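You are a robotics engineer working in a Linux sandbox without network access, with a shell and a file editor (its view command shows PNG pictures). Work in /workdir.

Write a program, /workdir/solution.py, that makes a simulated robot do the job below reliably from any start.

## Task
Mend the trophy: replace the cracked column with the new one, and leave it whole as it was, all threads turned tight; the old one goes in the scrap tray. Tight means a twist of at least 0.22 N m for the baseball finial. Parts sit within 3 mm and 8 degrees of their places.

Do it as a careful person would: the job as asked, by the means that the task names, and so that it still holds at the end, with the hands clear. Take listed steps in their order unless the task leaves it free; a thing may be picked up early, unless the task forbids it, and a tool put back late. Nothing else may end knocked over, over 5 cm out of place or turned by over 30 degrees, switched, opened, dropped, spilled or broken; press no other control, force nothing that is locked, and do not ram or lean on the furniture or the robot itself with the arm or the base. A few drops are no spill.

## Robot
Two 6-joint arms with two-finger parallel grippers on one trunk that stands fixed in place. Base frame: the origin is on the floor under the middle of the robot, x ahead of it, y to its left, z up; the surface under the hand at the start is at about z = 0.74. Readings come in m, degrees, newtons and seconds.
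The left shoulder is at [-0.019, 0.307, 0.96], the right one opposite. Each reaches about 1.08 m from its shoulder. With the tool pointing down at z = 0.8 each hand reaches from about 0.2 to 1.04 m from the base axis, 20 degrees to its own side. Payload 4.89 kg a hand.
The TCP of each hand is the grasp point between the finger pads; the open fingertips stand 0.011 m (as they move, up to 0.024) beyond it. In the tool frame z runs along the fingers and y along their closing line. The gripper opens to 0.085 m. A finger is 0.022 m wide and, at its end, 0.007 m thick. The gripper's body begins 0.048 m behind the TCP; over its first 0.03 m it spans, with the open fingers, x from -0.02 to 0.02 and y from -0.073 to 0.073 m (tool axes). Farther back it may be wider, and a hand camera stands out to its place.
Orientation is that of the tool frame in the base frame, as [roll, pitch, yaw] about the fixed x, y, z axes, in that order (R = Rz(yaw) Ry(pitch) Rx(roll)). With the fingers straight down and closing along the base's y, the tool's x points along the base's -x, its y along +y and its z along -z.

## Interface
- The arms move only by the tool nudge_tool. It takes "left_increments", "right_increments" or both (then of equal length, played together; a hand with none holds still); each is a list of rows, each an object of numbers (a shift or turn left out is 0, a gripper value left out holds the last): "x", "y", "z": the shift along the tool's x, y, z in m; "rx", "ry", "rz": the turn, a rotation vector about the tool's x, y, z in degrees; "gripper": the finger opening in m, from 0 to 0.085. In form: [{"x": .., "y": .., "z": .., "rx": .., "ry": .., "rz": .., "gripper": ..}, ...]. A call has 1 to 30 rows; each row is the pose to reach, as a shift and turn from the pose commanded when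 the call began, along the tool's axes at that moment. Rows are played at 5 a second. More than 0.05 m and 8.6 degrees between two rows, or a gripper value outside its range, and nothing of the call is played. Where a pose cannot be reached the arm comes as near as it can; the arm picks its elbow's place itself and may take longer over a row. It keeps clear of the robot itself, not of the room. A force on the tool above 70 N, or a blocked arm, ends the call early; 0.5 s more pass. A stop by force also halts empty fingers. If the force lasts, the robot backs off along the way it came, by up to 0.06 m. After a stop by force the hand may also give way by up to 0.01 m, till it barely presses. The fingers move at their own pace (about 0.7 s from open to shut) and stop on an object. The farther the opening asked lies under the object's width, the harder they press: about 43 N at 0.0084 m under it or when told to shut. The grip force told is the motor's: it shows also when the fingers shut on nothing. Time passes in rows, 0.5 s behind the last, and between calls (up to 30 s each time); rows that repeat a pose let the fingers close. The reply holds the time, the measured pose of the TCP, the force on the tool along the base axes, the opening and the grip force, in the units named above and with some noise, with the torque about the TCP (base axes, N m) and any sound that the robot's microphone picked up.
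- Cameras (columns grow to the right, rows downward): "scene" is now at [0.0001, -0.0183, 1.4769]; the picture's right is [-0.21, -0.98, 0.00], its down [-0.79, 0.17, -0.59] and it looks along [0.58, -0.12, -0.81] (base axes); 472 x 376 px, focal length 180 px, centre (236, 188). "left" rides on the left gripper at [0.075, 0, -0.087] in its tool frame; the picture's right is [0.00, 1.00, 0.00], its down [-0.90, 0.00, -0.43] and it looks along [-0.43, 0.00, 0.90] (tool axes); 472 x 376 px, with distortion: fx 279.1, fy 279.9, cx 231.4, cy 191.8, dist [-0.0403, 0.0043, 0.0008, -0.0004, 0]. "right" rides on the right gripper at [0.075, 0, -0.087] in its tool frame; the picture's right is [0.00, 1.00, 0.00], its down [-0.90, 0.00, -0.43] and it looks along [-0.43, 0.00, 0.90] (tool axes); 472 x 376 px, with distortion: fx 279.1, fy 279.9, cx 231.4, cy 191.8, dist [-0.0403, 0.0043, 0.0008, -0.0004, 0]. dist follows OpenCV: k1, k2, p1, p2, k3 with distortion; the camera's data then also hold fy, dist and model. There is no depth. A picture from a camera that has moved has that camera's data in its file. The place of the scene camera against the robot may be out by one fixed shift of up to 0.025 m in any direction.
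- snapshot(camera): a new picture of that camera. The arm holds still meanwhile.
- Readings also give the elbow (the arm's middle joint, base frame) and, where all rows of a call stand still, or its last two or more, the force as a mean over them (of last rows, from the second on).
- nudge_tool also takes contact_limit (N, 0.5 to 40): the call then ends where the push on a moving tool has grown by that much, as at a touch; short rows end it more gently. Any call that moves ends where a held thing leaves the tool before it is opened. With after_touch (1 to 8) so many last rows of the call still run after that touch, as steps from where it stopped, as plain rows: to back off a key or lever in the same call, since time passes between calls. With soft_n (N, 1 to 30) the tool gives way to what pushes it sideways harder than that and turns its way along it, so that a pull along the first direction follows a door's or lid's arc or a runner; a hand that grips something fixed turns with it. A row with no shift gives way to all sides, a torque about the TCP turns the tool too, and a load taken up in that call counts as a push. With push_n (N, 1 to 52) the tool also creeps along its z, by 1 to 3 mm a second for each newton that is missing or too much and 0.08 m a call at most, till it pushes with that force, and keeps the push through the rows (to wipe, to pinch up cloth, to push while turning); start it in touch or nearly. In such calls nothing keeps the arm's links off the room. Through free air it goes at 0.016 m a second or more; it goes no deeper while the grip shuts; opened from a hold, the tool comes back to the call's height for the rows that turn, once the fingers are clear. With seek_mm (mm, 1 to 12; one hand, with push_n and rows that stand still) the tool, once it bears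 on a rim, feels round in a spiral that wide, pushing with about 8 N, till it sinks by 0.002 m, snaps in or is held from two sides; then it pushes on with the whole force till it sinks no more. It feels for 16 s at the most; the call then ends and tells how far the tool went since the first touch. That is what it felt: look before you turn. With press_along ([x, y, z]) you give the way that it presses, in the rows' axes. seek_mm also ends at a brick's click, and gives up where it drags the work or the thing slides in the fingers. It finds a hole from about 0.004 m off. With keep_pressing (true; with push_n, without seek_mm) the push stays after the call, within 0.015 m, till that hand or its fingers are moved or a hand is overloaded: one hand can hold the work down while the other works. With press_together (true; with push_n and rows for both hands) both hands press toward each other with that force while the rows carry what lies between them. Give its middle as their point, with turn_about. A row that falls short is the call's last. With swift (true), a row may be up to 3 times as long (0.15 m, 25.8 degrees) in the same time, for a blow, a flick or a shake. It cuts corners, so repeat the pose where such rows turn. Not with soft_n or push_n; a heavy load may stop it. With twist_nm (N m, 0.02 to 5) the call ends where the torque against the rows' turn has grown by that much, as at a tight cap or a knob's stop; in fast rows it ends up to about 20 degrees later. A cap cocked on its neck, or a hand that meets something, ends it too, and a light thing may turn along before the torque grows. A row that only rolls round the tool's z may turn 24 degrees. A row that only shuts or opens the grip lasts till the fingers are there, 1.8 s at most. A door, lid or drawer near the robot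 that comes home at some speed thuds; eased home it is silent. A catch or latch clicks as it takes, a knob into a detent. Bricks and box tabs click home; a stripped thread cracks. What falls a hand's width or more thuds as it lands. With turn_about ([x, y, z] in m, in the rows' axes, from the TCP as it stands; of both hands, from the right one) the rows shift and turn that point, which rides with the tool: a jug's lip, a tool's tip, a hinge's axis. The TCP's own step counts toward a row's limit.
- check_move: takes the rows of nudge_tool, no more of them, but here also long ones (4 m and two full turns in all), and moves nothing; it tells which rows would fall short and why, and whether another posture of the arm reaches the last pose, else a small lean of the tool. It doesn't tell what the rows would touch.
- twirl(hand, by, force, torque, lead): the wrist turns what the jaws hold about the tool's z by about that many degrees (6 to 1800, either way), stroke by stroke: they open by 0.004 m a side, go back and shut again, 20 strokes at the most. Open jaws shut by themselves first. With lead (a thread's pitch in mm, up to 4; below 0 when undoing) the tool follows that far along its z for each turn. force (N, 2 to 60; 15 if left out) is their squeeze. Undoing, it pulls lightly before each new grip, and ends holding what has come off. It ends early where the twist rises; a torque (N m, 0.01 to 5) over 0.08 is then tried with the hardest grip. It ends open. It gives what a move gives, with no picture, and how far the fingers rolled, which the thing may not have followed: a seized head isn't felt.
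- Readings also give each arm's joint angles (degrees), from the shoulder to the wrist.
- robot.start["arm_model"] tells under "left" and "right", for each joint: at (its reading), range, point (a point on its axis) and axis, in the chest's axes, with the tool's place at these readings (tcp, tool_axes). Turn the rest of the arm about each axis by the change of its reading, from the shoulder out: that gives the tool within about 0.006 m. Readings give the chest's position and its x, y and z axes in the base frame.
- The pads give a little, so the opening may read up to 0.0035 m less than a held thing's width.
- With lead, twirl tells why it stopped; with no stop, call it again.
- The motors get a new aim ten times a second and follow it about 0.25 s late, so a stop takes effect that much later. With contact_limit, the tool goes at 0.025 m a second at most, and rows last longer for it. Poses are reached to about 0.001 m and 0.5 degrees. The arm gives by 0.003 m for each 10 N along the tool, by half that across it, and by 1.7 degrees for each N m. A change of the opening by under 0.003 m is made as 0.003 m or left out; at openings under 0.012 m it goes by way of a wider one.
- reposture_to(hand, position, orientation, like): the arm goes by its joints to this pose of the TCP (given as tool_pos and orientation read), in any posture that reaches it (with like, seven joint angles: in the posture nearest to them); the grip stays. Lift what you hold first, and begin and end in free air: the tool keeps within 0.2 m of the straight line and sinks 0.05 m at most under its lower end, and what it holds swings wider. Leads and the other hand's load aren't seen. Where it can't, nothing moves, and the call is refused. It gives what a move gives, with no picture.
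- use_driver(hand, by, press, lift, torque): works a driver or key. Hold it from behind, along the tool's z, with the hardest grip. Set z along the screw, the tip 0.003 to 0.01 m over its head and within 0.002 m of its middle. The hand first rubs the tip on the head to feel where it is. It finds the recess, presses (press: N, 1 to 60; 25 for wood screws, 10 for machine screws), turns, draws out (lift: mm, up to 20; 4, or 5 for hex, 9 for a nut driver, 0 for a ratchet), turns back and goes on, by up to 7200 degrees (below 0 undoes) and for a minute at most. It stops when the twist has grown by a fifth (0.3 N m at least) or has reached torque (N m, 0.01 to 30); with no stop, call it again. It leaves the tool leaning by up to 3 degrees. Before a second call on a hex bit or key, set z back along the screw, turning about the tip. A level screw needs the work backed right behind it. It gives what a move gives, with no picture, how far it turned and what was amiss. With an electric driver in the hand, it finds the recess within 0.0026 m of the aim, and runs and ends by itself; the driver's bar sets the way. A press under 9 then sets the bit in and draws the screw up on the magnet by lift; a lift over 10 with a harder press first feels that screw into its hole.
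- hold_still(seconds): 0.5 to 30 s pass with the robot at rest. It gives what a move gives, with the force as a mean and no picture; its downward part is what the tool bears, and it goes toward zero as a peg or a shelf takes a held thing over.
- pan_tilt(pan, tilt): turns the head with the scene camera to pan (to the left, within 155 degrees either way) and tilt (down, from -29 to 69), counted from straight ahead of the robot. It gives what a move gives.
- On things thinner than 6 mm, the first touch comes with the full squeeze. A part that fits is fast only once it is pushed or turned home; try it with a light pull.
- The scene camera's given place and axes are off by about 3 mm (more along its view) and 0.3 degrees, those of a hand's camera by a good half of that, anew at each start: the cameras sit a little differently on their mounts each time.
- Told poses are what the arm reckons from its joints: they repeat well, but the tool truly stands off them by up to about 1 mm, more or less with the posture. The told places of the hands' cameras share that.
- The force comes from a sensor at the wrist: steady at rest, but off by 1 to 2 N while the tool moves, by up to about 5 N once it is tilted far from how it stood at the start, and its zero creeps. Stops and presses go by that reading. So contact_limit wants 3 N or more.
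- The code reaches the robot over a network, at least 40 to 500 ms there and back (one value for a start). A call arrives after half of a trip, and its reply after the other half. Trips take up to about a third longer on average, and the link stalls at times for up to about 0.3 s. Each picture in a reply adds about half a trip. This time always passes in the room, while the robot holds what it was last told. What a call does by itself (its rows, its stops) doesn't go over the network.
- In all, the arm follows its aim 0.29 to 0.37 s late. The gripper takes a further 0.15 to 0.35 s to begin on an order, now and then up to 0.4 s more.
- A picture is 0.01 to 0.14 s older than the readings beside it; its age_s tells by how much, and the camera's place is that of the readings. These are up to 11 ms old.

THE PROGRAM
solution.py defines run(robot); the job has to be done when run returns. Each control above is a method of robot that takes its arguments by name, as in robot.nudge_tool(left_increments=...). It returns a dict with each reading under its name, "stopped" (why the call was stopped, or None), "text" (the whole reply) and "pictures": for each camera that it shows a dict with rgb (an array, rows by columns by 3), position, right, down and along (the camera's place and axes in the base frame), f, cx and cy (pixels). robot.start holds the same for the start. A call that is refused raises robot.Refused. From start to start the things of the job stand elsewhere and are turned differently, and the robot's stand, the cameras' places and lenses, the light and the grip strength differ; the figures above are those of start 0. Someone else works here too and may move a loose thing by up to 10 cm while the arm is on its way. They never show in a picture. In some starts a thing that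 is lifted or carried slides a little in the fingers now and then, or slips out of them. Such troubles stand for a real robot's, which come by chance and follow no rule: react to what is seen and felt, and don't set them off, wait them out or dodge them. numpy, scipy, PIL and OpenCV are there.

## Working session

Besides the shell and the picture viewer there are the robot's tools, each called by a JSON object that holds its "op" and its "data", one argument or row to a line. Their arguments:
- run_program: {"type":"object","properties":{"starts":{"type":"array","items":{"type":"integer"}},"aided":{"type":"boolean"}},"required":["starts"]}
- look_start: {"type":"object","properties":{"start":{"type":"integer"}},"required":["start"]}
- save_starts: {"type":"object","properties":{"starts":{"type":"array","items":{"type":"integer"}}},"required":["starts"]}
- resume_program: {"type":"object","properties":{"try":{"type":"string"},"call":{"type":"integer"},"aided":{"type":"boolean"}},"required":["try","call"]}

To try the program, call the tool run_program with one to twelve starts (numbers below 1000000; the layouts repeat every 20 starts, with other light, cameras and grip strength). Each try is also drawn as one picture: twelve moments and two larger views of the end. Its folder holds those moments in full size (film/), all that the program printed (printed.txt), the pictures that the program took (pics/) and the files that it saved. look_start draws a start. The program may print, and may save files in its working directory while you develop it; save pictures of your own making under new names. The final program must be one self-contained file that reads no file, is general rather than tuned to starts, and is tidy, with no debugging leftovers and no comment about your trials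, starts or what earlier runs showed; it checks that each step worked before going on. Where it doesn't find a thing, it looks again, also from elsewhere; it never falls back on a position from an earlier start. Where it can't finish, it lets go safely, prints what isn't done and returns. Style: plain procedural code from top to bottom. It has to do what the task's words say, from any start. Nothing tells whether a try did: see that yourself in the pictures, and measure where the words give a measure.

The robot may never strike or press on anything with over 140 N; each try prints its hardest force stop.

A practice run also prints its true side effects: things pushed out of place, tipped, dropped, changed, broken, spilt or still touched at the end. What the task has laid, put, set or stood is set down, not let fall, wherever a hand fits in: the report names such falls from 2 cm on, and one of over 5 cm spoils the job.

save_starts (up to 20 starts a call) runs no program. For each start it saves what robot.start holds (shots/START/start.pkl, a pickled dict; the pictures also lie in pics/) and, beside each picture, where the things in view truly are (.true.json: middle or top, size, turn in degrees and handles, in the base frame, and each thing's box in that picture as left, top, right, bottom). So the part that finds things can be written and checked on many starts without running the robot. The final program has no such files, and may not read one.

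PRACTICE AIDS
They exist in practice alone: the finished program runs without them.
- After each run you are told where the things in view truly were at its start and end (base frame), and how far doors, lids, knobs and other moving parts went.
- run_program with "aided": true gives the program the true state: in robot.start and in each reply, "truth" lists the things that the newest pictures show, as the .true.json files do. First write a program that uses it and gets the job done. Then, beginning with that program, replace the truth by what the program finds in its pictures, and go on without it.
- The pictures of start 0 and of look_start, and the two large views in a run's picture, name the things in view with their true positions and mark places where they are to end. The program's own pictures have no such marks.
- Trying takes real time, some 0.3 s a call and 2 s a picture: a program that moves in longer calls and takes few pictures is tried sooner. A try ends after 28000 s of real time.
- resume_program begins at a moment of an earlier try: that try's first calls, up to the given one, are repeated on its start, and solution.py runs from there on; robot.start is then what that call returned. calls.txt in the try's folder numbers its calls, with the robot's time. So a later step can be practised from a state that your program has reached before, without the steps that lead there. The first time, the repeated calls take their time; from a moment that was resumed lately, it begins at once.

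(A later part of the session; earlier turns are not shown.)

```bash
cd /workdir && cat src/50_find.py src/55_grip.py
```

```text
# ---------------------------------------------------------------- telling where the parts are

def in_hand(position, axes):
    """The held part in the base frame, with the tool at a pose."""
    return body(S.held.name, position + axes @ S.held.foot, axes @ S.held.axes)


def note_grip(thing, position, axes):
    """Notes how a part lies in the hand."""
    S.held = body(thing.name, axes.T @ (thing.foot - position), axes.T @ thing.axes)
    if thing.shape.two_faced and S.held.axes[2, 2] > 0:
        S.held = flipped(S.held)


def flipped(thing):
    return body(thing.name, thing.foot + thing.shape.height * thing.axes[:, 2], thing.axes * [-1, 1, -1])


def others_than(view, bodies):
    """The known things that may hide some bodies in a picture."""
    known = trophy_bodies() + list(S.loose.values()) + ([in_hand(*view.tool)] if S.held else [])
    return [thing for thing in known if thing.name not in [own.name for own in bodies]]


def likeness(views, bodies, others):
    return np.mean([[1, 1, -1] @ agreement(view, bodies, others)[:, 0] for view in views])


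def note_trophy(bodies):
    yaw = S.trophy[2] + wrap(bearing(bodies[0].axes[:, 0]) - S.trophy[2], 180)
    S.trophy = np.array([*bodies[0].foot[:2], yaw])


def turn_base(views, turns):
    """Corrects the trophy's yaw by one of some turns, if the pictures show its base."""
    others = others_than(views[0], trophy_bodies()[:1])
    scores = [likeness(views, [body("base", seat("rod"), turned(S.trophy[2] + turn))], others) for turn in turns]
    if max(scores) > 0.9:
        S.trophy[2] += turns[np.argmax(scores)]


def see_trophy(view):
    """Whether the trophy shows near its known place, which is then corrected."""
    turn_base([view], np.arange(-30, 31, 2.0))
    bodies = trophy_bodies()
    others = others_than(view, bodies)
    bodies, share = fit([view], slide([view], bodies, others, 0.009)[0], others, [0.002, 0.002, 0, 0, 0, 0.01])
    LOG("see_trophy", (bodies[0].foot[:2] - S.trophy[:2]) * 1000, bearing(bodies[0].axes[:, 0]), share, likeness([view], bodies, others))
    if share < 0.52 or likeness([view], bodies, others) < 0.7:
        return False
    note_trophy(bodies)
    return True


def with_handles(views, thing, others):
    """The urn, turned about its axis to where its handles show; any other part as it is."""
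    if thing.name != URN:
        return thing
    yaws = np.arange(-90.0, 90.0)
    axes = thing.axes @ np.array([turned(yaw) for yaw in yaws])
    along = np.vstack([np.gradient(half, axis=0) for half in np.split(HANDLES, 2)])
    points, along = [np.einsum("yij,kj->yki", axes, v).reshape(-1, 3) for v in (HANDLES, along)]
    points += thing.foot
    scores = -0.002 * np.abs(yaws)
    for view in views:
        across = 0.0045 * unit(np.cross(along, points - view.position))
        on, left, right = [sample(view.maps["gold"], project(view, points + side * across)) for side in (0, 1, -1)]
        score = (on - (left + right) / 2) * shown(view, points, [thing, *others])
        scores += np.convolve(score.reshape(len(yaws), -1).sum(1), np.ones(3) / 3, "same")
    LOG("handles", yaws[scores.argmax()], scores.max())
    return body(URN, thing.foot, axes[scores.argmax()]) if scores.max() > 0.8 else thing


def see_part(view, thing):
    """The part as it shows near where it is thought to lie, or None."""
    others = others_than(view, [thing])
    play = [0.003, 0.003, 0, 0, 0, 0] if tilt(thing) < 1 else [0.003, 0.003, 0.0002, 0.002, 0.002, 0.05]
    bodies, share = max((fit([view], start, others, play) for start in ([thing], slide([view], [thing], others, 0.015)[0])),
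                        key=lambda result: result[1])
    LOG("see_part", thing.name, (bodies[0].foot - thing.foot) * 1000, share, likeness([view], bodies, others))
    if share < 0.45 or likeness([view], bodies, others) < 0.55:
        return None
    return with_handles([view], bodies[0], others)


def see_held(view):
    """Whether the held part shows in the fingers. Notes how it lies there, for it may have slid."""
    thing, axes = in_hand(*view.tool), view.tool[1]
    ray, hinge = unit(middle(thing) - view.position), axes[:, 1]
    down = np.cross(ray, hinge)
    near = [(a * ray + b * down, turn * hinge) for a in (-0.004, 0, 0.004) for b in (-0.001, 0.001) for turn in (-0.05, 0, 0.05)]
    for shifts, turns in ((np.linspace(-0.008, 0.008, 9), (-0.12, 0, 0.12)),
                          (np.linspace(-0.02, 0.02, 15), np.linspace(-1.8, 1.8, 21))):
        wide = [(shift * down, turn * hinge) for shift in shifts for turn in turns]
        bodies, share = best_fit([view], [thing], [], [0.003, 0.0003, 0.003, 0.01, 0.03, 0], axes, wide, near, near)
        LOG("see_held", thing.name, (middle(bodies[0]) - middle(thing)) @ axes * 1000, np.degrees(np.cross(thing.axes[:, 2], bodies[0].axes[:, 2]) @ axes), share)
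        if share > (0.5 if thing.name == DISC else 0.62):
            note_grip(with_handles([view], bodies[0], []), *view.tool)
            return True
    return False


def on_rod(view, name):
    """Whether a part shows on the rod, on top of the others. Notes the finial's height."""
    below = [thing for thing in trophy_bodies() if thing.name != name]
    if abs(max(thing.foot[2] + thing.shape.height for thing in below[1:] if thing.name != "rod")
           - TABLE - SHAPES[name].seat) > 0.001:
        return False
    start, loose = np.array([*S.trophy[:2], TABLE + SHAPES[name].seat]), name == FINIAL
    jumps = [(np.array([x, y, z]), (0, 0, 0)) for x, y in product((-0.002, 0, 0.002), repeat=2)
             for z in np.linspace(0, THREAD, 4 if loose else 1)]
    bodies, share = best_fit([view], [body(name, start)], below, [0.0003, 0.0003, 0.003 * loose, 0, 0, 0], np.eye(3), jumps)
    LOG("on_rod", name, (bodies[0].foot - start) * 1000, share, likeness([view], bodies, below))
    if share < 0.48 or likeness([view], bodies, below) < 0.45:
        return False
    if loose:
        S.unscrewed = np.clip(bodies[0].foot[2] - start[2], 0, THREAD)
    return True


def along_sight(view, points, height):
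    """Where the lines of sight through some points have a given height."""
    rays = points - view.position
    return view.position + rays * (height - view.position[2]) / rays[..., 2:]


def patches(view, name, spot):
    """Places where a picture shows a part's colour that no known thing accounts for; first those that are
    of the right size and near a spot."""
    shape, step, found = SHAPES[name], 0.004, []
    grid = table_grid(step)
    pixels = project(view, grid)
    colour = sample(view.maps[shape.colour], pixels) * (inland(grid) > 0.015)
    colour *= ((grid - view.position) @ view.axes[:, 2] > 0.05) & (pixels[..., 1] < 0.58 * view.size[1])  # no fingers
    for height in np.arange(TABLE, min(TABLE + 0.28, view.position[2]), 0.012):
        left = colour > 0.4
        colour[left] *= distance(along_sight(view, grid[left], height), ("table", name)) > 0.006
    angles = step ** 2 * (view.position[2] - TABLE) / np.linalg.norm(grid - view.position, axis=-1) ** 3
    for level in (0.4, 0.9):
        mask = cv2.morphologyEx((colour > level).astype(np.uint8), cv2.MORPH_CLOSE, np.ones((3, 3), np.uint8))
        count, labels = cv2.connectedComponents(cv2.morphologyEx(mask, cv2.MORPH_OPEN, np.ones((3, 3), np.uint8)))
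        for patch in (labels == label for label in range(1, count)):
            place = np.average(grid[patch], 0, angles[patch])
            place = along_sight(view, place, TABLE + min(shape.height, shape.width) / 2)
            size = angles[patch].sum() * ((place - view.position) ** 2).sum() / shape.width / max(shape.width, shape.height)
            if 0.1 < size < 3 and all(np.linalg.norm(place - other) > 0.02 for _, other in found):
                found.append((abs(np.log(size / 0.8)) + 4 * np.linalg.norm((place - spot)[:2]), place))
    return [place for _, place in sorted(found, key=lambda item: item[0])]


def blueness(views, thing):
    """The share of a part's surface that is deep blue, as the new column is and the faded one is not."""
    points = [circle(radius, height, 24) for radius, height in zip(thing.shape.radii[::9], thing.shape.heights[::9])]
    points = thing.foot + np.vstack(points) @ thing.axes.T
    blue = [sample(view.maps["blue"], project(view, points))[shown(view, points, [thing])] for view in views]
    return (np.concatenate([*blue, [0]]) > 0.99).mean()


def identify(views, name, spots):
    """The part as it lies, any way up, if the pictures show it near their spots; else None."""
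    shape, guesses = SHAPES[name], []
    others = others_than(views[0], [body(name, spots[0])])
    near_base = max(box_gaps(spots[0], S.trophy, BASE)[:2]) < 0.015
    for floor, tip in product((0, BASE[2])[:1 + near_base], range(0, 91 if shape.two_faced else 181, 15)):
        for yaw in np.linspace(0, 360, int(20 * np.sin(np.radians(tip))) + 1, endpoint=False):
            thing = body(name, np.zeros(3), turned(yaw) @ Rotation.from_euler("y", tip, degrees=True).as_matrix())
            height = TABLE + floor + middle(thing)[2] - underside(thing)
            thing.foot += np.mean([along_sight(*pair, height) for pair in zip(views, spots)], axis=0) - middle(thing)
            guesses.append(slide(views, [thing], others, 0.02))
    guesses.sort(key=lambda guess: -guess[1])
    play = [0.003, 0.003, 0.003, 0.1, 0.1, 0.1]
    fits = [fit(views, fit(views, bodies, others, play)[0], others, play) for bodies, _ in guesses[:16]]
    bodies, share = max(fits, key=lambda result: result[1] + 0.3 * likeness(views, result[0], others))
    jumps = [(sign * 0.002 * axis, (0, 0, 0)) for sign in (-1, 1) for axis in np.eye(3)]
    jumps += [(np.zeros(3), 0.1 * flat(yaw)) for yaw in range(0, 360, 45)]
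    (thing,), share = best_fit(views, bodies, others, play, np.eye(3), [(0, (0, 0, 0))] + jumps, jumps)
    LOG("identify", name, middle(thing), tilt(thing), underside(thing), share, likeness(views, [thing], others), blueness(views, thing))
    pale = name == DISC
    if share < 0.57 or likeness(views, [thing], others) < 0.95 - 0.3 * pale or underside(thing) < TABLE - 0.006:
        return None
    if name == OLD and blueness(views, thing) > 0.2 or name == NEW and blueness(views, thing) < 0.03:
        return None
    if shape.two_faced and tilt(thing) > 90:
        thing = flipped(thing)
    if tilt(thing) < 6 and abs(thing.foot[2] - TABLE) < 0.003:
        thing = body(name, [*middle(thing)[:2], TABLE])
    return with_handles(views, thing, others)


# ---------------------------------------------------------------- choosing grips and places

def grid_of(*values):
    return np.array(list(product(*values)), float).T


def poses_at(point, heading, lean=0.0, bank=0.0):
    return np.stack(np.broadcast_arrays(*point, heading, lean, bank), -1).astype(float)


def usual_grips(thing):
    """Poses in which the hand holds an upright part by its rim, and what speaks against each."""
    shape = thing.shape
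    headings = bearing(thing.axes[:, 0]) + np.arange(0.0, 360.0, 180 if thing.name == URN else 10)
    a, tip = np.radians(shape.lean), finger_reach(shape.width - 0.003)
    below = tip * np.cos(a) + 0.011 * np.sin(a)
    ahead = tip * np.sin(a) - 0.011 * np.cos(a) + 0.0055 if shape.lean else 0.0
    poses = shifted(poses_at(thing.foot, headings, shape.lean), (shape.hold + below) * UP - ahead * flat(headings))
    return poses, np.zeros(len(poses))


def other_grips(thing, lengthwise):
    """The same for a part that lies in any way: grips across its axis, by which it can be stood up,
    or along its axis, by which it can only be moved."""
    shape = thing.shape
    around, lean, depth, aside = grid_of(range(0, 360, 12), [0] if lengthwise else range(-180, 180, 10),
                                         (0.005, 0.011, 0.018), (-0.005, 0, 0.005))
    axes = thing.axes @ frame(poses_at(np.zeros(3), around, lean, 90.0 * lengthwise))[1]
    width, height = (shape.height, shape.height / 2) if lengthwise else (shape.width, shape.waist)
    position = (thing.foot + height * thing.axes[:, 2] + aside[:, None] * axes[..., 0]
                - (finger_reach(width - 0.003) - depth)[:, None] * axes[..., 2])
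    keep = axes[:, 2, 2] < -0.3
    poses, lean, depth, aside = pose_of(position[keep], axes[keep]), lean[keep], depth[keep], aside[keep]
    lean = wrap(lean, 180 if shape.two_faced else 360)
    stood = np.clip(lean, *LEANS)
    sine, cosine = np.sin(np.radians(stood)), np.cos(np.radians(stood))
    corner = height - depth * cosine - 0.011 * np.abs(sine) - aside * sine
    cost = (400 + 1500 * lengthwise + 10 * np.abs(lean - stood) + 6000 * np.maximum(0.001 - corner, 0)
            + 4000 * (0.018 - depth + np.abs(aside)) + np.abs(poses[:, 5]) + 0.01 * poses[:, 4] ** 2)
    return poses, cost


def fits_round(poses, thing, width, opening):
    """Which grips keep the hand above the table, and the fingers off the urn's handles."""
    position, axes = frame(poses)
    spheres = np.vstack([hand_spheres(width), hand_spheres(opening)])
    fine = (position[:, 2:] + axes[:, 2] @ spheres[:, :3].T - spheres[:, 3]).min(1) > TABLE - 0.0005
    if thing.name == URN:
        x, y, z = np.einsum("pki,pij->jpk", thing.foot + HANDLES @ thing.axes.T - position[:, None], axes)
        fine &= ~((np.abs(x) < 0.0155) & (np.abs(y) > width / 2 - 0.006) & (z < finger_reach(width) + 0.004)).any(1)
    return fine


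def plan_grip(thing):
    """The best grip on a loose part: its pose, the part's width in it, the opening to come with,
    and whether it is the usual one. None if the fingers cannot get at the part."""
    shape, plans = thing.shape, []
    kinds = [(usual_grips(thing), shape.width, True)] * bool(tilt(thing) < 4)
    kinds += [(other_grips(thing, False), shape.width, False), (other_grips(thing, True), shape.height, False)]
    for (poses, cost), width, usual in kinds:
        for spare, extra in ((0.026, 0), (0.01, 60)):
            opening = min(width + spare, 0.085)
            fine = np.flatnonzero(fits_round(poses, thing, width, opening))
            fine = fine[np.argsort(cost[fine])[:400]]
            if len(fine):
                best, total = choose(poses[fine], -APPROACH * frame(poses[fine])[1][..., 2], opening, [thing.name], cost[fine])
                plans.append((total + extra, poses[fine[best]], width, opening, usual))
        if plans and min(plan[0] for plan in plans) < 400:
            break
    cost, *plan = min(plans, key=lambda plan: plan[0], default=[UNFIT])
    LOG("plan_grip", thing.name, cost, *plan)
    return plan if cost < UNFIT else None


def carry_poses(point, headings):
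    """Poses that have the held part as upright as the hand can hold it, with its underside at a point."""
    x, y, z = S.held.axes[:, 2]
    lean, bank = np.clip(np.degrees(np.arctan2(-x, -z)), *LEANS), np.degrees(np.arcsin(np.clip(y, -1, 1)))
    lean, bank = (lean, bank) if abs(bank) < 45 else (0.0, 0.0)
    thing = in_hand(*frame([0, 0, 0, 0, lean, bank]))
    ahead, left, _ = middle(thing)
    return shifted(poses_at(point, headings, lean, bank),
                   -ahead * flat(headings) - left * flat(headings + 90) - underside(thing) * UP)


def wide():
    return min(S.grip_width + 0.028, 0.085)


def placing(spot):
    """The best heading for setting the held part down at a spot, and its cost."""
    headings = np.arange(0.0, 360.0, 10.0)
    poses = carry_poses(spot, headings)
    best, cost = choose(poses, -APPROACH * frame(poses)[1][..., 2], wide())
    return headings[best], cost


def parking_place():
    """A free spot for the held part: near the trophy, easy to reach and well away from the table's edge."""
    spots = table_grid(0.02).reshape(-1, 3)
    gap = np.minimum(distance(spots + 0.01 * UP, ["table"]), inland(spots))
    reach = np.linalg.norm((spots - S.arm.base)[:, :2], axis=1)
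    cost = (np.linalg.norm(spots[:, :2] - S.trophy[:2], axis=1) + 5 * np.maximum(0.11 - gap, 0) + 10 * (gap < 0.06)
            + 2 * np.maximum(np.abs(reach - 0.56) - 0.1, 0) + 2 * np.maximum(0.16 - inland(spots), 0))
    for pose in S.blocked:
        cost += 0.3 * (np.linalg.norm(spots - pose[:3], axis=1) < 0.1)
    def effort(i):
        heading, setting = placing(spots[i])
        poses = usual_grips(body(S.held.name, spots[i], turned(heading)))[0]
        return 500 * cost[i] + setting + choose(poses, -APPROACH * frame(poses)[1][..., 2], wide())[1]
    best = min(np.argsort(cost)[:90:2], key=effort)
    if gap[best] < 0.06 or placing(spots[best])[1] >= UNFIT:
        raise Trouble(f"there is no free place on the table for the {S.held.name}")
    return spots[best]


def viewpoint(spot, distances, anew=False):
    """A pose from which the hand's camera has a clear sight of a spot; anew, from another side than now."""
    heading, lean, far = grid_of(range(0, 360, 20), (-20, 0, 20), distances)
    poses = poses_at(spot, heading, lean)
    axes = frame(poses)[1]
    poses = shifted(poses, -far[:, None] * axes[..., 2])
    sight = spot + np.linspace(0.05, 1, 16)[:, None, None] * (poses[:, :3] + axes @ S.camera[0] - spot)
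    cost = 600 * far + 0.7 * np.abs(lean - (20 if min(distances) < 0.2 else 0))
    cost += 2000 * np.maximum(0.025 - distance(sight, ["table"]), 0).sum(0)
    cost += 3 * anew * np.maximum(100 - np.abs(wrap(heading - pose_of(*S.aim)[3])), 0)
    best, cost = choose(poses, np.zeros(3), 0.085, cost=cost)
    return poses[best] if cost < UNFIT else None
```

```bash
cd /workdir && cat src/60_job.py
```

```text
# ---------------------------------------------------------------- looking around

def look_at(spot, distances=(0.34,), anew=False):
    """A picture of a spot by the empty hand's camera, or from where the hand is if it cannot get there."""
    pose = viewpoint(np.array(spot, float), distances, anew)
    if pose is not None:
        travel(pose, 0.085)
    return look()


def overviews(spot):
    """Pictures of a spot from two sides, and then of the whole table, going outward from there."""
    places = [S.table[:2] + place for place in product((-0.17, 0.08), (-0.42, -0.14, 0.14, 0.42))]
    places.sort(key=lambda place: np.linalg.norm(place - spot[:2]))
    for number, (x, y) in enumerate([spot[:2]] * 2 + places):
        yield look_at([x, y, TABLE], (0.36, 0.42), anew=number == 1)


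def survey():
    """Parks the left arm, and finds the table and what stands on it with the head's camera."""
    position, axes = told_pose("left")
    shift = axes.T @ (np.array([0.40, 0.50, 1.20]) - position)
    count = int(np.ceil(np.linalg.norm(shift) / 0.045))
    S.reply = S.robot.nudge_tool(left_increments=[row(shift * (i + 1) / count) for i in range(count)])
    finders = {"table": find_table, "leaflet": find_leaflet, "tray": find_tray, "trophy": find_trophy}
    view = make_view(S.robot.start["pictures"]["scene"], "scene")
    for y, pan in ((-0.55, -12), (-0.6, 5), (0.1, -25), (-0.55, -12), (None, None)):
        for name in list(finders):
            setattr(S, name, finders[name](view))
            if getattr(S, name) is not None:
                del finders[name]
        LOG("survey", S.table, S.leaflet, S.tray, S.trophy)
        if y is None or not finders:
            break
        travel(upright_pose([0.42, y, 1.22], 0))
        S.reply = S.robot.pan_tilt(pan=pan, tilt=52)
        view = look("scene")
    for name in set(finders) - {"leaflet"}:
        raise Trouble(f"the {name} was not found")
    make_view(S.robot.start["pictures"]["right"], "right")
    rough = S.trophy.copy()
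    locate_trophy()
    offset = np.append((S.trophy - rough)[:2], 0)  # by this much the head's camera is out
    for place in (S.table, S.leaflet, S.tray):
        if place is not None and np.linalg.norm(offset) < 0.04:
            place += offset


def locate_trophy():
    """Measures the trophy's place from above, and with it how the hand's camera is mounted. Gives a picture."""
    loose = list(S.loose.values())
    for view in overviews(S.trophy):
        results = []
        for radius in (0.04, 0.13):
            bodies = trophy_bodies()
            for share in (1, 0.25, 0.08):
                bodies, score = slide([view], bodies, loose, share * radius)
            results.append((score, bodies))
        score, bodies = max(results, key=lambda result: result[0])
        LOG("locate", score)
        if score < 0.7:
            continue
        note_trophy(bodies)
        views, mounting = [view], S.mounting
        for height, roll in ((0.29, -110), (0.29, 25), (0.28, 160)):
            travel(upright_pose(seat("rod") + height * UP, roll), 0.085)
            views.append(look())
        for _ in range(3):
            turn_base(views, np.arange(-90, 90, 3.0))
            bodies, share = fit(views, trophy_bodies(), loose, [0.005, 0.005, 0, 0, 0, 0.05],
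                                camera_play=[0.002] * 3 + [0.0007] * 3)
            note_trophy(bodies)
            LOG("calibrate", S.trophy, share, S.mounting * 1000)
            if share > 0.68:
                break
        if share > 0.55:
            return views[-1]
        S.mounting = mounting
    raise Trouble("the trophy was not found")


def locate_tray():
    for view in overviews(S.tray):
        place = find_tray(view)
        if place is not None:
            S.tray = place
            LOG("tray", place)
            return
    raise Trouble("the scrap tray was not found")


def inspect(name, spot):
    """Looks at a spot from two sides. Tells whether the part lies there, and notes how."""
    views, spots = [], []
    for anew in (False, True):
        views.append(look_at(spot, (0.11, 0.16, 0.22, 0.3), anew))
        nearby = [patch for patch in patches(views[-1], name, spot) if np.linalg.norm(patch - spot) < 0.07]
        spot = nearby[0] if nearby else spot
        spots.append(spot)
    thing = identify(views, name, spots)
    if thing is not None:
        S.loose[name] = thing
    return thing is not None


def search(name):
    """Finds a part whose place is not known, beginning where it went missing."""
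    tried = []
    on_base = [seat("cup") + side * 0.045 * flat(S.trophy[2]) + 0.045 * UP for side in (-1, 1)]
    for number, view in enumerate(overviews(S.spot)):
        for patch in patches(view, name, S.spot)[:3] + on_base * (number == 1 and S.mishaps > 0):
            if all(np.linalg.norm(patch - other) > 0.025 for other in tried):
                tried.append(patch)
                if inspect(name, patch):
                    return
    raise Trouble(f"the {name} was not found")


# ---------------------------------------------------------------- handling the parts

def over_rod():
    return seat("rod") + (ROD_TOP + 0.016) * UP


def check_trophy():
    view = look()
    if not see_trophy(view):
        raise Trouble("the trophy is not as it was expected")
    return view


def grasp(thing, width):
    if not close_to(width):
        raise Trouble(f"the fingers missed the {thing.name}")
    note_grip(thing, *told_pose())


def set_down(spot):
    """Sets the held part down on the table or in the tray, as upright as the grip allows."""
    heading, name = placing(spot)[0], S.held.name
    travel(carry_poses(spot + 0.04 * UP, heading))
    view = look()
    see_held(view)
    if spot[2] > TABLE:
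        around = spot + circle(0.04, 0, 24)
        around = around[shown(view, around, [in_hand(*view.tool)])]
        if (sample(view.maps["red"], project(view, around)) < 0.3).sum() > len(around) / 4:
            raise Trouble("the scrap tray is not below the hand")
    follow(leg(pose_of(*S.aim), nearest_turn(carry_poses(spot + 0.02 * UP, heading))))
    if feel(-0.026 * UP, 4, slack=0.009) > 0.02:
        raise Trouble(f"something is in the way of the {name}")
    thing = in_hand(*told_pose())
    open_to(wide())
    shift_by(-APPROACH * S.aim[1][:, 2])
    thing = see_part(look(), body(name, [*middle(thing)[:2], spot[2]], turned(bearing(thing.axes[:, 0]))))
    if thing is None:
        raise Trouble(f"the {name} does not stand where it was set down")
    S.loose[name] = thing


def nearest_turn(pose):
    heading = pose_of(*S.aim)[3]
    return np.r_[pose[:3], heading + wrap(pose[3] - heading), pose[4:]]


def check_loose(name):
    """Looks for a loose part where it was. Gives how far it is from there."""
    before = S.loose.pop(name)
    thing = see_part(look(), before)
    if thing is None:
        raise Trouble(f"the {name} is not where it was")
    S.loose[name] = thing
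    twist = Rotation.from_matrix(before.axes.T @ thing.axes).magnitude()
    return middle(thing) - middle(before), np.degrees(twist)


def take_up(name):
    """Lifts a loose part. Tells whether it is held in the usual grip."""
    for _ in range(4):
        plan = plan_grip(S.loose[name])
        if plan is None:
            gaps = {other: body_distance(middle(S.loose[name]), S.loose[other]) for other in S.loose if other != name}
            S.obstacle = min((other for other in gaps if gaps[other] < 0.1), key=gaps.get, default=None)
            raise Trouble(f"the fingers cannot get at the {name}")
        pose, width, opening, usual = plan
        way = APPROACH * frame(pose)[1][:, 2]
        travel(shifted(pose, -way), opening)
        moved, twist = check_loose(name)
        if np.linalg.norm(moved) < 0.008 and twist < 5:
            break
    else:
        raise Trouble(f"the {name} does not lie still")
    pose = shifted(pose, moved)
    trim(pose[:3] - way)
    shift_by(0.4 * way)
    left = feel(pose[:3] - told_pose()[0], 6)
    if np.linalg.norm(check_loose(name)[0]) > 0.005 or left > 0.004:
        raise Trouble(f"the fingers do not go round the {name}")
    trim(pose[:3])
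    grasp(S.loose.pop(name), width)
    shift_by(0.04 * UP, 0.01)
    see_held(look())
    return usual


def fetch(name):
    """Takes up a loose part, upright and in the usual grip. One that lies otherwise is first stood up."""
    for _ in range(5):
        if take_up(name):
            return
        set_down(parking_place())
    raise Trouble(f"the {name} does not get upright")


def take_off(name):
    """Lifts the uppermost part off the rod."""
    rise = over_rod() - seat(name)
    thing = body(name, seat(name), turned(S.trophy[2]))
    opening = min(thing.shape.width + 0.026, 0.085)
    if name == URN:
        travel(upright_pose(over_rod() + 0.04 * UP, wrist_roll()), opening)
        thing = with_handles([check_trophy()], thing, [])
    poses, _ = usual_grips(thing)
    best, cost = choose(poses, rise, opening, ["trophy"])
    if cost >= UNFIT:
        raise Trouble(f"the hand cannot get at the {name}")
    offset = poses[best, :3] - seat(name)
    travel(shifted(poses[best], rise), opening)
    check_trophy()
    trim(over_rod() + offset)
    shift_by(0.03 * UP - rise)
    check_trophy()
    trim(seat(name) + offset + 0.03 * UP)
    if feel(-0.03 * UP, 6) > 0.004:
        raise Trouble(f"something is in the fingers' way beside the {name}")
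    trim(seat(name) + offset)
    grasp(body(name, seat(name), thing.axes), thing.shape.width)
    S.stack.pop()
    if feel(rise, 12) > 0.005:
        raise Trouble(f"the {name} does not come up the rod")
    view = look()
    see_trophy(view)
    see_held(view)


def bring_over_rod(heading):
    """Brings the held part upright over the rod's tip, by sight of both. heading is a function,
    since the part may turn out to lie otherwise in the hand."""
    name = S.held.name
    travel(carry_poses(over_rod() + 0.02 * UP + 0.03 * flat(heading() + 90) - 0.03 * flat(heading()), heading()))
    if not see_held(check_trophy()):
        raise Trouble(f"the {name} cannot be made out in the fingers")
    for _ in range(3):
        pose = carry_poses(over_rod(), heading())
        if tilt(in_hand(*frame(pose))) > 1.5:
            raise Trouble(f"the {name} lies too crooked in the fingers")
        travel(pose)
        trim(pose[:3])
        before = S.held
        see_held(look())
        if np.linalg.norm(S.held.foot - before.foot) < 0.002 and S.held.axes[:, 2] @ before.axes[:, 2] > 0.999:
            S.held = before
            return
    raise Trouble(f"the {name} does not stay put in the fingers")


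def urn_heading():
    """The heading that has the held urn's handles along the base."""
    return S.trophy[2] - bearing(in_hand(*frame(carry_poses(over_rod(), 0.0))).axes[:, 0])


def put_on(name):
    """Slides the held part down the rod to its place."""
    turns = np.arange(0.0, 360.0, 180 if name == URN else 10)
    start = urn_heading if name == URN else float
    best, cost = choose(carry_poses(seat(name), start() + turns), over_rod() - seat(name), wide(), ["trophy"],
                        turns * (name == URN))
    if cost >= UNFIT:
        raise Trouble(f"the hand cannot bring the {name} to its place")
    bring_over_rod(lambda: start() + turns[best])
    if feel(-0.028 * UP, 5) > 0.004:
        raise Trouble(f"the {name} does not go onto the rod")
    feel(seat(name) - over_rod() + 0.036 * UP, 10)
    left = in_hand(*told_pose()).foot[2] - seat(name)[2]
    if feel(-(left + 0.005) * UP, 5, slack=0.0075) > 0.011:
        raise Trouble(f"the {name} does not go down the rod")
    open_to(wide())
    S.stack.append(name)
    shift_by(over_rod() - seat(name) + 0.01 * UP)


# ---------------------------------------------------------------- the finial's thread

def grip_finial(roll, low=False):
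    """Takes the finial on the rod by its ball. Low, the fingertips also bear on the urn."""
    position = usual_grips(body(FINIAL, seat(FINIAL)))[0][0, :3]
    if abs(roll - wrist_roll()) > 2:
        roll_by(roll - wrist_roll())
    if low:
        open_to(0.042)
        trim(position - 0.009 * UP)
        shift_by(-0.012 * UP, 0.002, contact_limit=8)
    else:
        trim(position)
    if not close_to(SHAPES[FINIAL].width):
        raise Trouble("the fingers missed the finial")


def let_go_finial():
    play([row((0, 0, -0.0003 * S.reply["right_force"][2]))])
    open_to(0.048)
    S.aim = told_pose()


def lower_over_finial(roll):
    travel(upright_pose(seat("rod") + 0.29 * UP, roll), 0.06)
    check_trophy()
    position = usual_grips(body(FINIAL, seat(FINIAL)))[0][0, :3]
    trim(np.r_[position[:2], told_pose()[0][2]])
    if feel(position - told_pose()[0], 6) > 0.004:
        raise Trouble("something is in the fingers' way beside the finial")


def twists(angle, count, **options):
    """Turns in small steps, and gives the torque after each."""
    torques = []
    while len(torques) < count and abs(wrist_roll() + angle) < 168:
        roll_by(angle, **options)
        torques.append(abs(S.reply["right_wrist_torque"][2]))
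    return torques


def unscrew():
    """Undoes the finial and lifts it off. While it is tight, the hand presses the trophy to the table."""
    lower_over_finial(160)
    for attempt in range(5 * S.tight):
        if attempt == 4:
            raise Trouble("the finial does not come loose")
        grip_finial(160, low=True)
        play([row((0, 0, 0.003))] * 2)
        twists(-8, 4)
        let_go_finial()
        grip_finial(wrist_roll())
        play([row((0, 0, 0.004))] * 2)
        S.tight = bool(np.mean(twists(-8, 3)) > 0.22)
        let_go_finial()
        if not S.tight:
            break
    play([row()] * 3)
    weightless = S.reply["right_mean force"][2]
    for _ in range(12):
        grip_finial(165)
        roll_by(-330, -PITCH * 330 / 360)
        S.unscrewed = min(S.unscrewed + PITCH * 330 / 360, THREAD)
        for pulls in (1, 2, 3):
            play([row((0, 0, -0.0015))] * 3)
            if S.reply["right_mean force"][2] < weightless - 2.0:
                break
        else:
            note_grip(body(FINIAL, seat(FINIAL) + 0.0045 * UP), *told_pose())
            S.stack.pop()
            if feel(0.025 * UP, 6) > 0.005:
                raise Trouble("the finial does not come off the rod")
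            see_trophy(look())
            return
        play([row((0, 0, 0.0015 * pulls))])
        open_to(0.048)
    raise Trouble("the finial does not come off its thread")


def start_thread():
    """Sets the held finial on the rod and gives it a first turn about its own axis."""
    bring_over_rod(lambda: upright_pose(over_rod(), -160)[3])
    feel(-0.03 * UP, 3, slack=0.012)
    foot = np.r_[S.trophy[:2], in_hand(*told_pose()).foot[2]]
    LOG("finial set", foot[2] - TABLE - SHAPES[FINIAL].seat)
    if foot[2] > TABLE + ROD_TOP - 0.001:
        raise Trouble("the finial does not go onto the rod")
    follow(carry_poses(foot, pose_of(*S.aim)[3] - np.arange(0, 321, 8.0)), push_n=5, twist_nm=0.25)
    S.unscrewed = THREAD - PITCH
    let_go_finial()
    S.stack.append(FINIAL)
    shift_by(0.045 * UP)


def screw_home():
    """Screws the finial home, pressing the trophy to the table, until the torque is well over what is asked."""
    lower_over_finial(-165)
    for _ in range(14):
        grip_finial(-165)
        push, step, limit = (15, 12, 0.15) if S.unscrewed < 0.003 else (5, 23.5, 0.2)
        play([row()] * 2, push_n=push)
        stopped = roll_by(330, step=step, twist_nm=limit, push_n=push)
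        S.unscrewed = max(S.unscrewed - PITCH * (wrist_roll() + 165) / 360, 0.0)
        torques = twists(8, 5, push_n=15) if stopped else []
        LOG("torques", torques)
        let_go_finial()
        if len(torques) >= 4 and sorted(torques)[-2] > 0.3:
            S.tight = True
            open_to(0.085)
            shift_by(0.05 * UP)
            return
    raise Trouble("the finial does not get tight")


# ---------------------------------------------------------------- the job

def scrapped():
    thing = S.loose.get(OLD)
    return bool(thing) and max(box_gaps(middle(thing), S.tray, TRAY)[:2]) < -0.015 and underside(thing) < TABLE + 0.012


def lost_parts():
    return [name for name in [OLD] + WHOLE if name not in S.stack and name not in S.loose]


def clear_away(name):
    """Takes the uppermost part off the trophy and stands it on the table."""
    unscrew() if name == FINIAL else take_off(name)
    set_down(parking_place())


def move_aside(name):
    """Moves a loose part that lies in the way of another."""
    S.obstacle = None
    take_up(name)
    set_down(parking_place())


def scrap(name):
    """Stands the cracked column in the tray."""
    locate_tray()
    take_off(name) if name in S.stack else fetch(name)
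    set_down(np.array([*S.tray[:2], TABLE + TRAY_FLOOR]))


def check_seated(name, slack):
    """Makes sure that a part sits in its place, and that the urn's handles lie along the base."""
    view = check_trophy()
    if not on_rod(view, name):
        raise Trouble(f"the {name} is not seen in its place")
    if URN in S.stack:
        urn = body(URN, seat(URN), turned(S.trophy[2]))
        if abs(wrap(bearing(with_handles([view], urn, others_than(view, [urn])).axes[:, 0]) - S.trophy[2])) > slack:
            S.unwanted = URN
            raise Trouble("the urn's handles do not lie along the base")


def mount(name):
    """Puts the next part on the trophy."""
    S.unwanted = None
    fetch(name)
    if name == FINIAL:
        start_thread()
    else:
        put_on(name)
        check_seated(name, 4.5)


def tighten(name):
    """Turns the finial tight, and makes sure that it has come down onto the urn."""
    screw_home()
    check_seated(name, 6.5)
    if S.unscrewed > 0.0025:
        S.unwanted = name
        raise Trouble("the finial got tight before it was home")


def back_off():
    """Gets the hand clear, and sets down what it holds."""
    position, axes = told_pose()
    S.aim = position, axes
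    if not S.held and S.reply["right_gripper_width"] < 0.06:
        open_to(min(S.reply["right_gripper_width"] + 0.026, 0.085))
    if S.trophy is not None:
        lowest = in_hand(position, axes).foot if S.held else position - 0.04 * UP
        at_rod = np.linalg.norm(lowest[:2] - S.trophy[:2]) < 0.04
        rise = (over_rod()[2] if at_rod else TABLE + (0.04 if S.held else 0.1)) - lowest[2]
        if rise > 0.002 and feel(rise * UP, 15) > 0.01 and S.held and at_rod:
            S.stack.append(S.held.name)
            open_to(wide())
            feel(rise * UP, 15)
    if S.held:
        set_down(parking_place())


def regroup(name):
    """After a mishap with a part: gets clear, and finds out anew how the trophy stands."""
    back_off()
    view = look_at(seat("rod") + 0.1 * UP, (0.2, 0.24))
    S.stack += [lost for lost in lost_parts() if on_rod(view, lost)][:1]
    if not see_trophy(view):
        view = locate_trophy()
    if S.stack[-1:] == [name] and not on_rod(view, name):
        S.stack.pop()
    S.in_doubt = None


def next_step():
    """The step that comes next as things stand, and the part that it is about."""
    if S.in_doubt:
        return regroup, S.in_doubt
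    if lost_parts():
        return search, lost_parts()[0]
    if S.obstacle:
        return move_aside, S.obstacle
    if S.unwanted in S.stack and S.stack[-1] != OLD:
        return clear_away, S.stack[-1]
    if not scrapped():
        return scrap, OLD
    if S.stack != WHOLE:
        return mount, WHOLE[len(S.stack)]
    if not S.tight:
        return tighten, FINIAL
    return None, None


def mend():
    """Does step after step until the job is done or one of them has failed too often."""
    failures = Counter()
    S.spot = S.trophy
    while True:
        step, name = next_step()
        if step is None:
            return
        LOG("STEP", step.__name__, name)
        try:
            step(name)
        except Trouble as trouble:
            print(f"Mishap: {trouble}.")
            LOG("TROUBLE", trouble)
            failures[step, name] += 1
            if failures[step, name] > (2 if step is search else 7):
                raise
            if step not in (regroup, search):
                S.spot = told_pose()[0]
            S.blocked = S.blocked[-5:] + [pose_of(*told_pose())]
            S.in_doubt, S.mishaps = name, S.mishaps + 1


def run(robot):
    S.robot, S.reply = robot, robot.start
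    S.arm, S.aim = measure_arm(robot.start), told_pose()
    position, axes = camera_of(robot.start["pictures"]["right"])
    S.camera = S.aim[1].T @ (position - S.aim[0]), S.aim[1].T @ axes
    S.mounting, S.table_tone, S.blocked, S.mishaps = np.zeros(6), {}, [], 0
    S.table = S.leaflet = S.tray = S.trophy = S.held = S.in_doubt = S.obstacle = None
    S.stack, S.loose, S.unwanted = [OLD] + WHOLE[1:], {}, OLD
    S.tight, S.unscrewed = True, 0.0

    try:
        survey()
        mend()
        print("The trophy is mended, and the cracked column is in the scrap tray.")
    except Trouble as trouble:
        undone = ["scrapping the cracked column"] * (not scrapped())
        undone += [f"mounting the {name}" for name in WHOLE if name not in S.stack or OLD in S.stack]
        print(f"Stopped: {trouble}. Not done: {', '.join(undone + ['the last tightening and check'])}.")
    for _ in range(3):
        try:
            back_off()
            shift_by(max(TABLE + 0.38 - told_pose()[0][2], 0.001) * UP)
            return
        except Trouble as trouble:
            print(f"The hand did not get clear: {trouble}.")
```

```bash
cd /workdir && cat src/90_dev.py b.sh tr.sh lg.sh gs.py v2.py mk.sh ed.py
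```

```text
import pickle as _pickle, time as _time, inspect as _inspect, copy as _copy
_D = SimpleNamespace(n=0, seen={}, t0=_time.time(), calls=0)
def LOG(*a):
    with open("log.txt", "a") as f:
        print(*[np.round(x, 4 if np.abs(x).max(initial=0) < 3 else 1).tolist() if isinstance(x, (np.ndarray, float, np.floating)) else x for x in a], file=f)
def _truth(reply):
    out = []
    for t in reply.get("truth", []):
        if "centre" not in t: continue
        now = (*t["centre"], t["yaw"], t["tilt"])
        if _D.seen.get(t["name"]) != now:
            out.append("%s %s y%s t%s" % (t["name"].split()[-1] if "column" not in t["name"] else t["name"], t["centre"], t["yaw"], t["tilt"]))
        _D.seen[t["name"]] = now
    if out: LOG("      =", "; ".join(out))
def _where():
    names = [f.function for f in _inspect.stack(0)[2:]]
    return ".".join([n for n in names if n not in ("look", "play", "follow", "run", "persist", "<module>", "overviews")][:2][::-1])
def LOG_PLAY(rows, options):
    r = S.reply; _D.calls += 1
    last = {k: round(v, 4) for k, v in rows[-1].items() if abs(v) > 1e-4}
    LOG("  play", r["clock"], _where(), len(rows), last, options or "", "|", np.round(pose_of(*told_pose())[:3], 4).tolist(), np.round(pose_of(*told_pose())[3:], 1).tolist(), "F", r.get("right_mean force") or r["right_force"],
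        "T", r["right_wrist_torque"], "w", r["right_gripper_width"], "j7", r["right_joint angles"][6], "err", (1000 * (told_pose()[0] - S.aim[0])).round(1), "STOP " + r["stopped"] if r["stopped"] else "")
    for l in r["text"].split("\n"):
        if l.strip() and not l.startswith(("chest", "head", "left_", "right_", "clock", "right joints allow", "left joints allow")): LOG("      |", l[:300])
    _truth(r)
def LOG_LOOK(camera, reply):
    _D.n += 1
    name = "%03d_%s_%s_%s" % (_D.n, _where(), camera, (S.held.name if S.held else "none").replace(" ", "-"))
    state = {k: v for k, v in vars(S).items() if k not in ("robot", "reply", "top")}
    state["reply"] = {k: v for k, v in S.reply.items() if k not in ("pictures", "arm_model", "truth")}
    if _D.n < 4 or camera == "scene": state["top"] = getattr(S, "top", None)
    _pickle.dump((reply["pictures"][camera], reply.get("truth"), state), open(name + ".pkl", "wb"))
    LOG("LOOK", name, "real", round(_time.time() - _D.t0), "cpu", round(_time.process_time()))
    _truth(reply)
#!/bin/bash
cd /workdir && ./build.sh src/10_head.py src/20_kin.py src/30_move.py src/40_see.py src/45_fit.py src/50_find.py src/55_grip.py src/60_job.py src/90_dev.py "$@"
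#!/bin/bash
# tr.sh run pattern before [after]
grep -m${5:-1} -B$3 -A${4:-0} "$2" runs/$1/log.txt | ./lg.sh 250 | sed -e 's/ cpu [0-9]*//' -e 's/ j7 [-0-9.]*//' 
#!/bin/bash
sed -e 's/real [0-9]* //' -e 's/the force on the tool changed by as much as was asked.*/FORCE/' -e 's/stopped in//' -e 's/(right hand)//' -e "s/{'contact_limit': \([0-9.]*\)}/CL\1/" -e "s/'//g" -e 's/; the commanded pose.*//' | grep -v "^      |  row" | cut -c1-${1:-240}
import re,glob,sys,collections
R=collections.defaultdict(list)
for f in sorted(glob.glob(f'runs/{sys.argv[1]}_start*/log.txt')):
    L=[l for l in open(f)]; step=''
    for i,l in enumerate(L):
        if l.startswith('STEP'): step=l[5:].strip()
        if 'grasp.close_to' in l:
            F=eval(re.search(r' F (\[.*?\])',l).group(1)); w=float(re.search(r' w ([\d.]+)',l).group(1)); e=eval(re.search(r'err (\[.*?\])',l).group(1))
            prev=[x for x in L[:i] if x.startswith('  play')][-1]; F0=eval(re.search(r' F (\[.*?\])',prev).group(1)); e0=eval(re.search(r'err (\[.*?\])',prev).group(1))
            nxt=[x for x in L[i+1:i+12] if x.startswith(('  play','TROUBLE'))][:2]; w2=float((re.search(r' w ([\d.]+)',nxt[0]) or [0,0])[1])
            R[step].append('%s:%.1f>%.1f/F%+.0f/z%+.1f%s'%(f.split('start')[1].split('/')[0],w*1000,w2*1000,F[2]-F0[2],e[2]-e0[2],'!!' if any('TROUBLE' in x for x in nxt) else ''))
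for k,v in R.items(): print(k,' '.join(v))
"""loader for runs made by the full program (state pickled with each picture)"""
import numpy as np,cv2,pickle,glob,sys,re,os,time,copy
exec(''.join(open(f'/workdir/src/{n}.py').read() for n in ('10_head','20_kin','30_move','40_see','45_fit','50_find','55_grip')))
LOGS=[]
def LOG(*a): LOGS.append(a)
TN={'trophy urn':URN,'baseball finial':FINIAL}
_tab={}
def get(f):
    pic,T,st=pickle.load(open(f,'rb'))
    vars(S).clear(); vars(S).update(st); S.blocked=st.get('blocked',[])
    d=os.path.dirname(f); cam='right' if '_right_' in f else 'scene'
    if 'table' not in st:
        if d not in _tab:
            p,_,s2=pickle.load(open(sorted(glob.glob(d+'/*_scene_*.pkl'))[0],'rb')); _tab[d]=find_table(make_view(p,'scene'))
        S.table=_tab[d]
    v=make_view(pic,cam); v.rgb=pic['rgb']; v.f=f; v.T={TN.get(t['name'],t['name']):t for t in T or []}
    return v
def draw(v,bodies,others=(),col=(0,255,0),text=None,pad=8):
    p,a,o=lines(v,bodies,others)
    if len(p)==0: return np.zeros((460,460,3),np.uint8)
    px=project(v,p); lo,hi=px.min(0),px.max(0); c=(lo+hi)/2; h=(hi-lo).max()/2+pad
    k=460/(2*h); M=np.array([[-k,0,230+k*c[0]],[0,-k,230+k*c[1]]])
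    im=cv2.warpAffine(np.ascontiguousarray(v.rgb[...,::-1]).astype(np.uint8),M,(460,460),flags=cv2.INTER_CUBIC)
    for q,oo in zip(px@M[:,:2].T+M[:,2],o): cv2.circle(im,(int(round(q[0])),int(round(q[1]))),1,col if oo>=0 else (255,255,0),-1)
    cv2.putText(im,v.f.split('/')[-2][4:]+'/'+v.f.split('/')[-1][:14]+' '+(text or ''),(3,12),0,0.45,(255,255,255),1)
    return im
def sheet(ims,out,cols=4,scale=1.0):
    ims=[cv2.resize(i,None,fx=scale,fy=scale,interpolation=cv2.INTER_AREA) for i in ims]
    while len(ims)%cols: ims.append(np.zeros_like(ims[0]))
    cv2.imwrite(out,np.vstack([np.hstack(ims[k:k+cols]) for k in range(0,len(ims),cols)]))
#!/bin/bash
# mk.sh slip move starts...
export OMP_NUM_THREADS=1 OPENBLAS_NUM_THREADS=1; a=$1; b=$2; shift; shift
printf "%s\n" "$@" | xargs -P2 -n1 python3 /workdir/mock.py $a $b 2>&1
def sub(f,a,b,n=1):
    f='/workdir/src/'+f if not f.startswith('/') else f
    s=open(f).read(); assert s.count(a)>=1,(f,a); assert n!=1 or s.count(a)==1,(f,a,s.count(a)); open(f,'w').write(s.replace(a,b))
def func(f,name,text):
    """replaces a top-level function"""
    import re
    f='/workdir/src/'+f; s=open(f).read()
    m=re.search(r'^def '+name+r'\(.*?(?=^def |^# -----|\Z)',s,re.S|re.M); assert m,(f,name)
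    tail=m.group(0)[len(m.group(0).rstrip('\n')):]
    open(f,'w').write(s[:m.start()]+(text.strip('\n')+tail if text else '')+s[m.end():])
```

```bash
cd /workdir && grep -h -E "TROUBLE|^STEP|calibrate" runs/014_start33/log.txt | cut -c1-200; grep -n "passed its limit" runs/014_start*/log.txt | cut -c1-500
```

```text
calibrate [0.4, -0.2, 48.3] 0.7982000112533569 [-0.8518, -1.9013, 0.7343, -2.3355, 1.5997, -0.4582]
STEP search new column
STEP clear_away finial
STEP clear_away urn
STEP clear_away cup riser
STEP clear_away marble disc
STEP clear_away column ring
STEP scrap cracked column
STEP mount new column
TROUBLE the new column does not go onto the rod
STEP regroup new column
STEP mount new column
STEP mount column ring
STEP mount marble disc
STEP mount cup riser
STEP mount urn
TROUBLE the urn is not where it was
STEP regroup urn
STEP search urn
STEP mount urn
STEP mount finial
TROUBLE the finial does not go onto the rod
STEP regroup finial
STEP mount finial
TROUBLE the finial does not go onto the rod
STEP regroup finial
STEP mount finial
TROUBLE the finial does not go onto the rod
STEP regroup finial
STEP mount finial
TROUBLE the finial does not go onto the rod
STEP regroup finial
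STEP mount finial
TROUBLE the finial does not go onto the rod
STEP regroup finial
STEP mount finial
TROUBLE the finial does not go onto the rod
STEP regroup finial
STEP mount finial
TROUBLE the finial does not go onto the rod
STEP regroup finial
STEP mount finial
TROUBLE the finial does not go onto the rod
runs/014_start20/log.txt:44:  play 55.9 twists.roll_by 1 {'rz': -8.0}  | [0.5016, -0.18, 0.9669] [-131.3, 0.3, -0.6] F [-4.7, -1.2, 3.6] T [0.05, 0.3, 0.07] w 0.034 j7 144.2 err [0.0, 0.0, 0.0] STOP stopped in row 1 (right hand): the force on the tool passed its limit at 70 N (the readings are from after the stop); the commanded pose is now the measured one
runs/014_start20/log.txt:46:      | stopped in row 1 (right hand): the force on the tool passed its limit at 70 N (the readings are from after the stop); the commanded pose is now the measured one
runs/014_start38/log.txt:45:  play 59.7 twists.roll_by 1 {'rz': -8.0}  | [0.561, -0.2077, 0.9668] [-135.6, -0.1, 0.1] F [0.0, -0.3, 1.8] T [0.04, 0.1, 0.01] w 0.0337 j7 144.3 err [0.0, 0.0, 0.0] STOP stopped in row 1 (right hand): the force on the tool passed its limit at 70 N (the readings are from after the stop); the commanded pose is now the measured one
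runs/014_start38/log.txt:47:      | stopped in row 1 (right hand): the force on the tool passed its limit at 70 N (the readings are from after the stop); the commanded pose is now the measured one
```

```bash
cd /workdir && ./tr.sh 014_start33 "TROUBLE the finial does not go" 32 2
```

```text
LOOK 084_take_up.check_loose_right_none
see_part finial [-0.2274, 0.0385, 0.0] 0.8125 1.88
  play 668.9 trim.shift_by 1 {x: 0.0005, y: 0.0001}  | [0.4885, -0.4247, 0.8553] [-60.5, 0.1, 0.1] F [0.4, 0.4, -0.1] T [-0.05, 0.06, 0.0] w 0.0612 err [-0.1, 0.4, 0.2] 
  play 670.1 take_up.shift_by 2 {z: 0.032}  | [0.489, -0.4248, 0.8238] [-60.5, 0.1, 0.1] F [0.7, -0.1, 0.3] T [0.01, 0.11, 0.0] w 0.0612 err [0.4, 0.3, 0.7] 
  play 673.5 feel.shift_by 13 {x: -0.0003, y: -0.0007, z: 0.0488} CL6 | [0.4882, -0.4256, 0.7744] [-60.5, 0.0, 0.1] F [1.4, 0.5, 0.3] T [-0.07, 0.22, 0.01] w 0.0612 err [0.0, 0.1, 0.1] 
LOOK 085_take_up.check_loose_right_none
see_part finial [0.0075, -0.1768, 0.0] 0.8465999960899353 1.8213
  play 674.9 trim.shift_by 1 {y: 0.0004, z: -0.0006}  | [0.4893, -0.4258, 0.7757] [-60.5, 0.1, 0.1] F [1.1, 0.5, 0.6] T [-0.08, 0.17, -0.01] w 0.0612 err [0.7, -0.3, 0.8] 
  play 677.0 grasp.close_to 2 {gripper: 0.0231}  | [0.4893, -0.4258, 0.7759] [-60.5, 0.1, 0.1] F [0.88, 0.65, 0.7] T [-0.1, 0.18, 0.0] w 0.0349 err [0.7, -0.3, 1.0] 
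      = finial [0.489, -0.426, 0.764] y-104.0 t0
  play 678.8 take_up.shift_by 5 {z: -0.04}  | [0.4883, -0.4255, 0.8154] [-60.5, 0.1, 0.1] F [-0.2, 0.1, -0.7] T [-0.03, -0.02, 0.0] w 0.0349 err [-0.3, 0.0, 0.5] 
      = finial [0.489, -0.425, 0.804] y-104.0 t0
LOOK 086_fetch.take_up_right_finial
see_held finial [-0.0654, 1.4286, -1.0839] [-0.9426, -1.8473, -0.0016] 0.8608999848365784
route 30 0
  play 686.4 bring_over_rod.travel 30 {x: 0.2109, y: 0.048, z: -0.2148, rx: -1.4514, ry: 1.894, rz: 124.0731}  | [0.426, -0.2186, 1.0296] [175.2, -1.6, -0.9] F [0.6, 0.1, -0.7] T [-0.01, 0.08, -0.01] w 0.0349 err [-0.5, -0.1, -0.2] 
      = finial [0.426, -0.218, 1.018] y132.0 t2
LOOK 087_bring_over_rod.check_trophy_right_finial
see_trophy [-0.2579, -0.2479] 48.8 0.7760000228881836 1.3037
see_held finial [0.219, 0.0593, -0.4316] [0.3422, 0.1985, 0.0075] 0.863099992275238
route 3 0
  play 688.7 bring_over_rod.travel 3 {x: -0.0309, y: -0.0295, z: 0.0199, rx: -0.3629, ry: -0.1404, rz: -0.0835}  | [0.3986, -0.1863, 1.0096] [175.5, -1.8, -0.6] F [1.2, -0.7, 0.3] T [0.09, 0.17, 0.0] w 0.0349 err [0.1, 0.0, 0.2] 
      = finial [0.399, -0.186, 0.998] y132.0 t2
LOOK 088_start_thread.bring_over_rod_right_finial
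see_held finial [0.3216, -0.0122, -0.4396] [-0.1781, -0.7337, 0.0016] 0.8489999771118164
  play 691.5 feel.shift_by 8 {x: -0.0009, y: 0.0003, z: 0.03} CL3 | [0.3984, -0.1868, 0.993] [175.6, -1.7, -0.6] F [-0.4, -1.3, 0.4] T [0.02, 0.06, 0.0] w 0.0349 err [-0.1, -0.5, 0.0] STOP  row 7 : FORCE
      = finial [0.399, -0.187, 0.982] y132.0 t2
  play 692.6 feel.shift_by 4 {x: -0.0004, y: 0.0001, z: 0.0134} CL3 | [0.3984, -0.1865, 0.9931] [175.5, -1.7, -0.6] F [0.3, -1.2, -0.2] T [0.05, 0.14, -0.01] w 0.0338 err [-0.1, -0.2, 0.0] STOP  row 2 : FORCE
      = finial [0.399, -0.186, 0.982] y132.0 t2
finial set 0.0117
TROUBLE the finial does not go onto the rod
STEP regroup finial
  play 694.5 feel.shift_by 5 {x: 0.0005, y: -0.0002, z: -0.0163} CL15 | [0.3983, -0.1861, 1.0097] [175.6, -1.8, -0.6] F [-0.5, 0.0, -0.7] T [0.01, -0.06, -0.02] w 0.0338 err [-0.1, 0.4, 0.3] 
```

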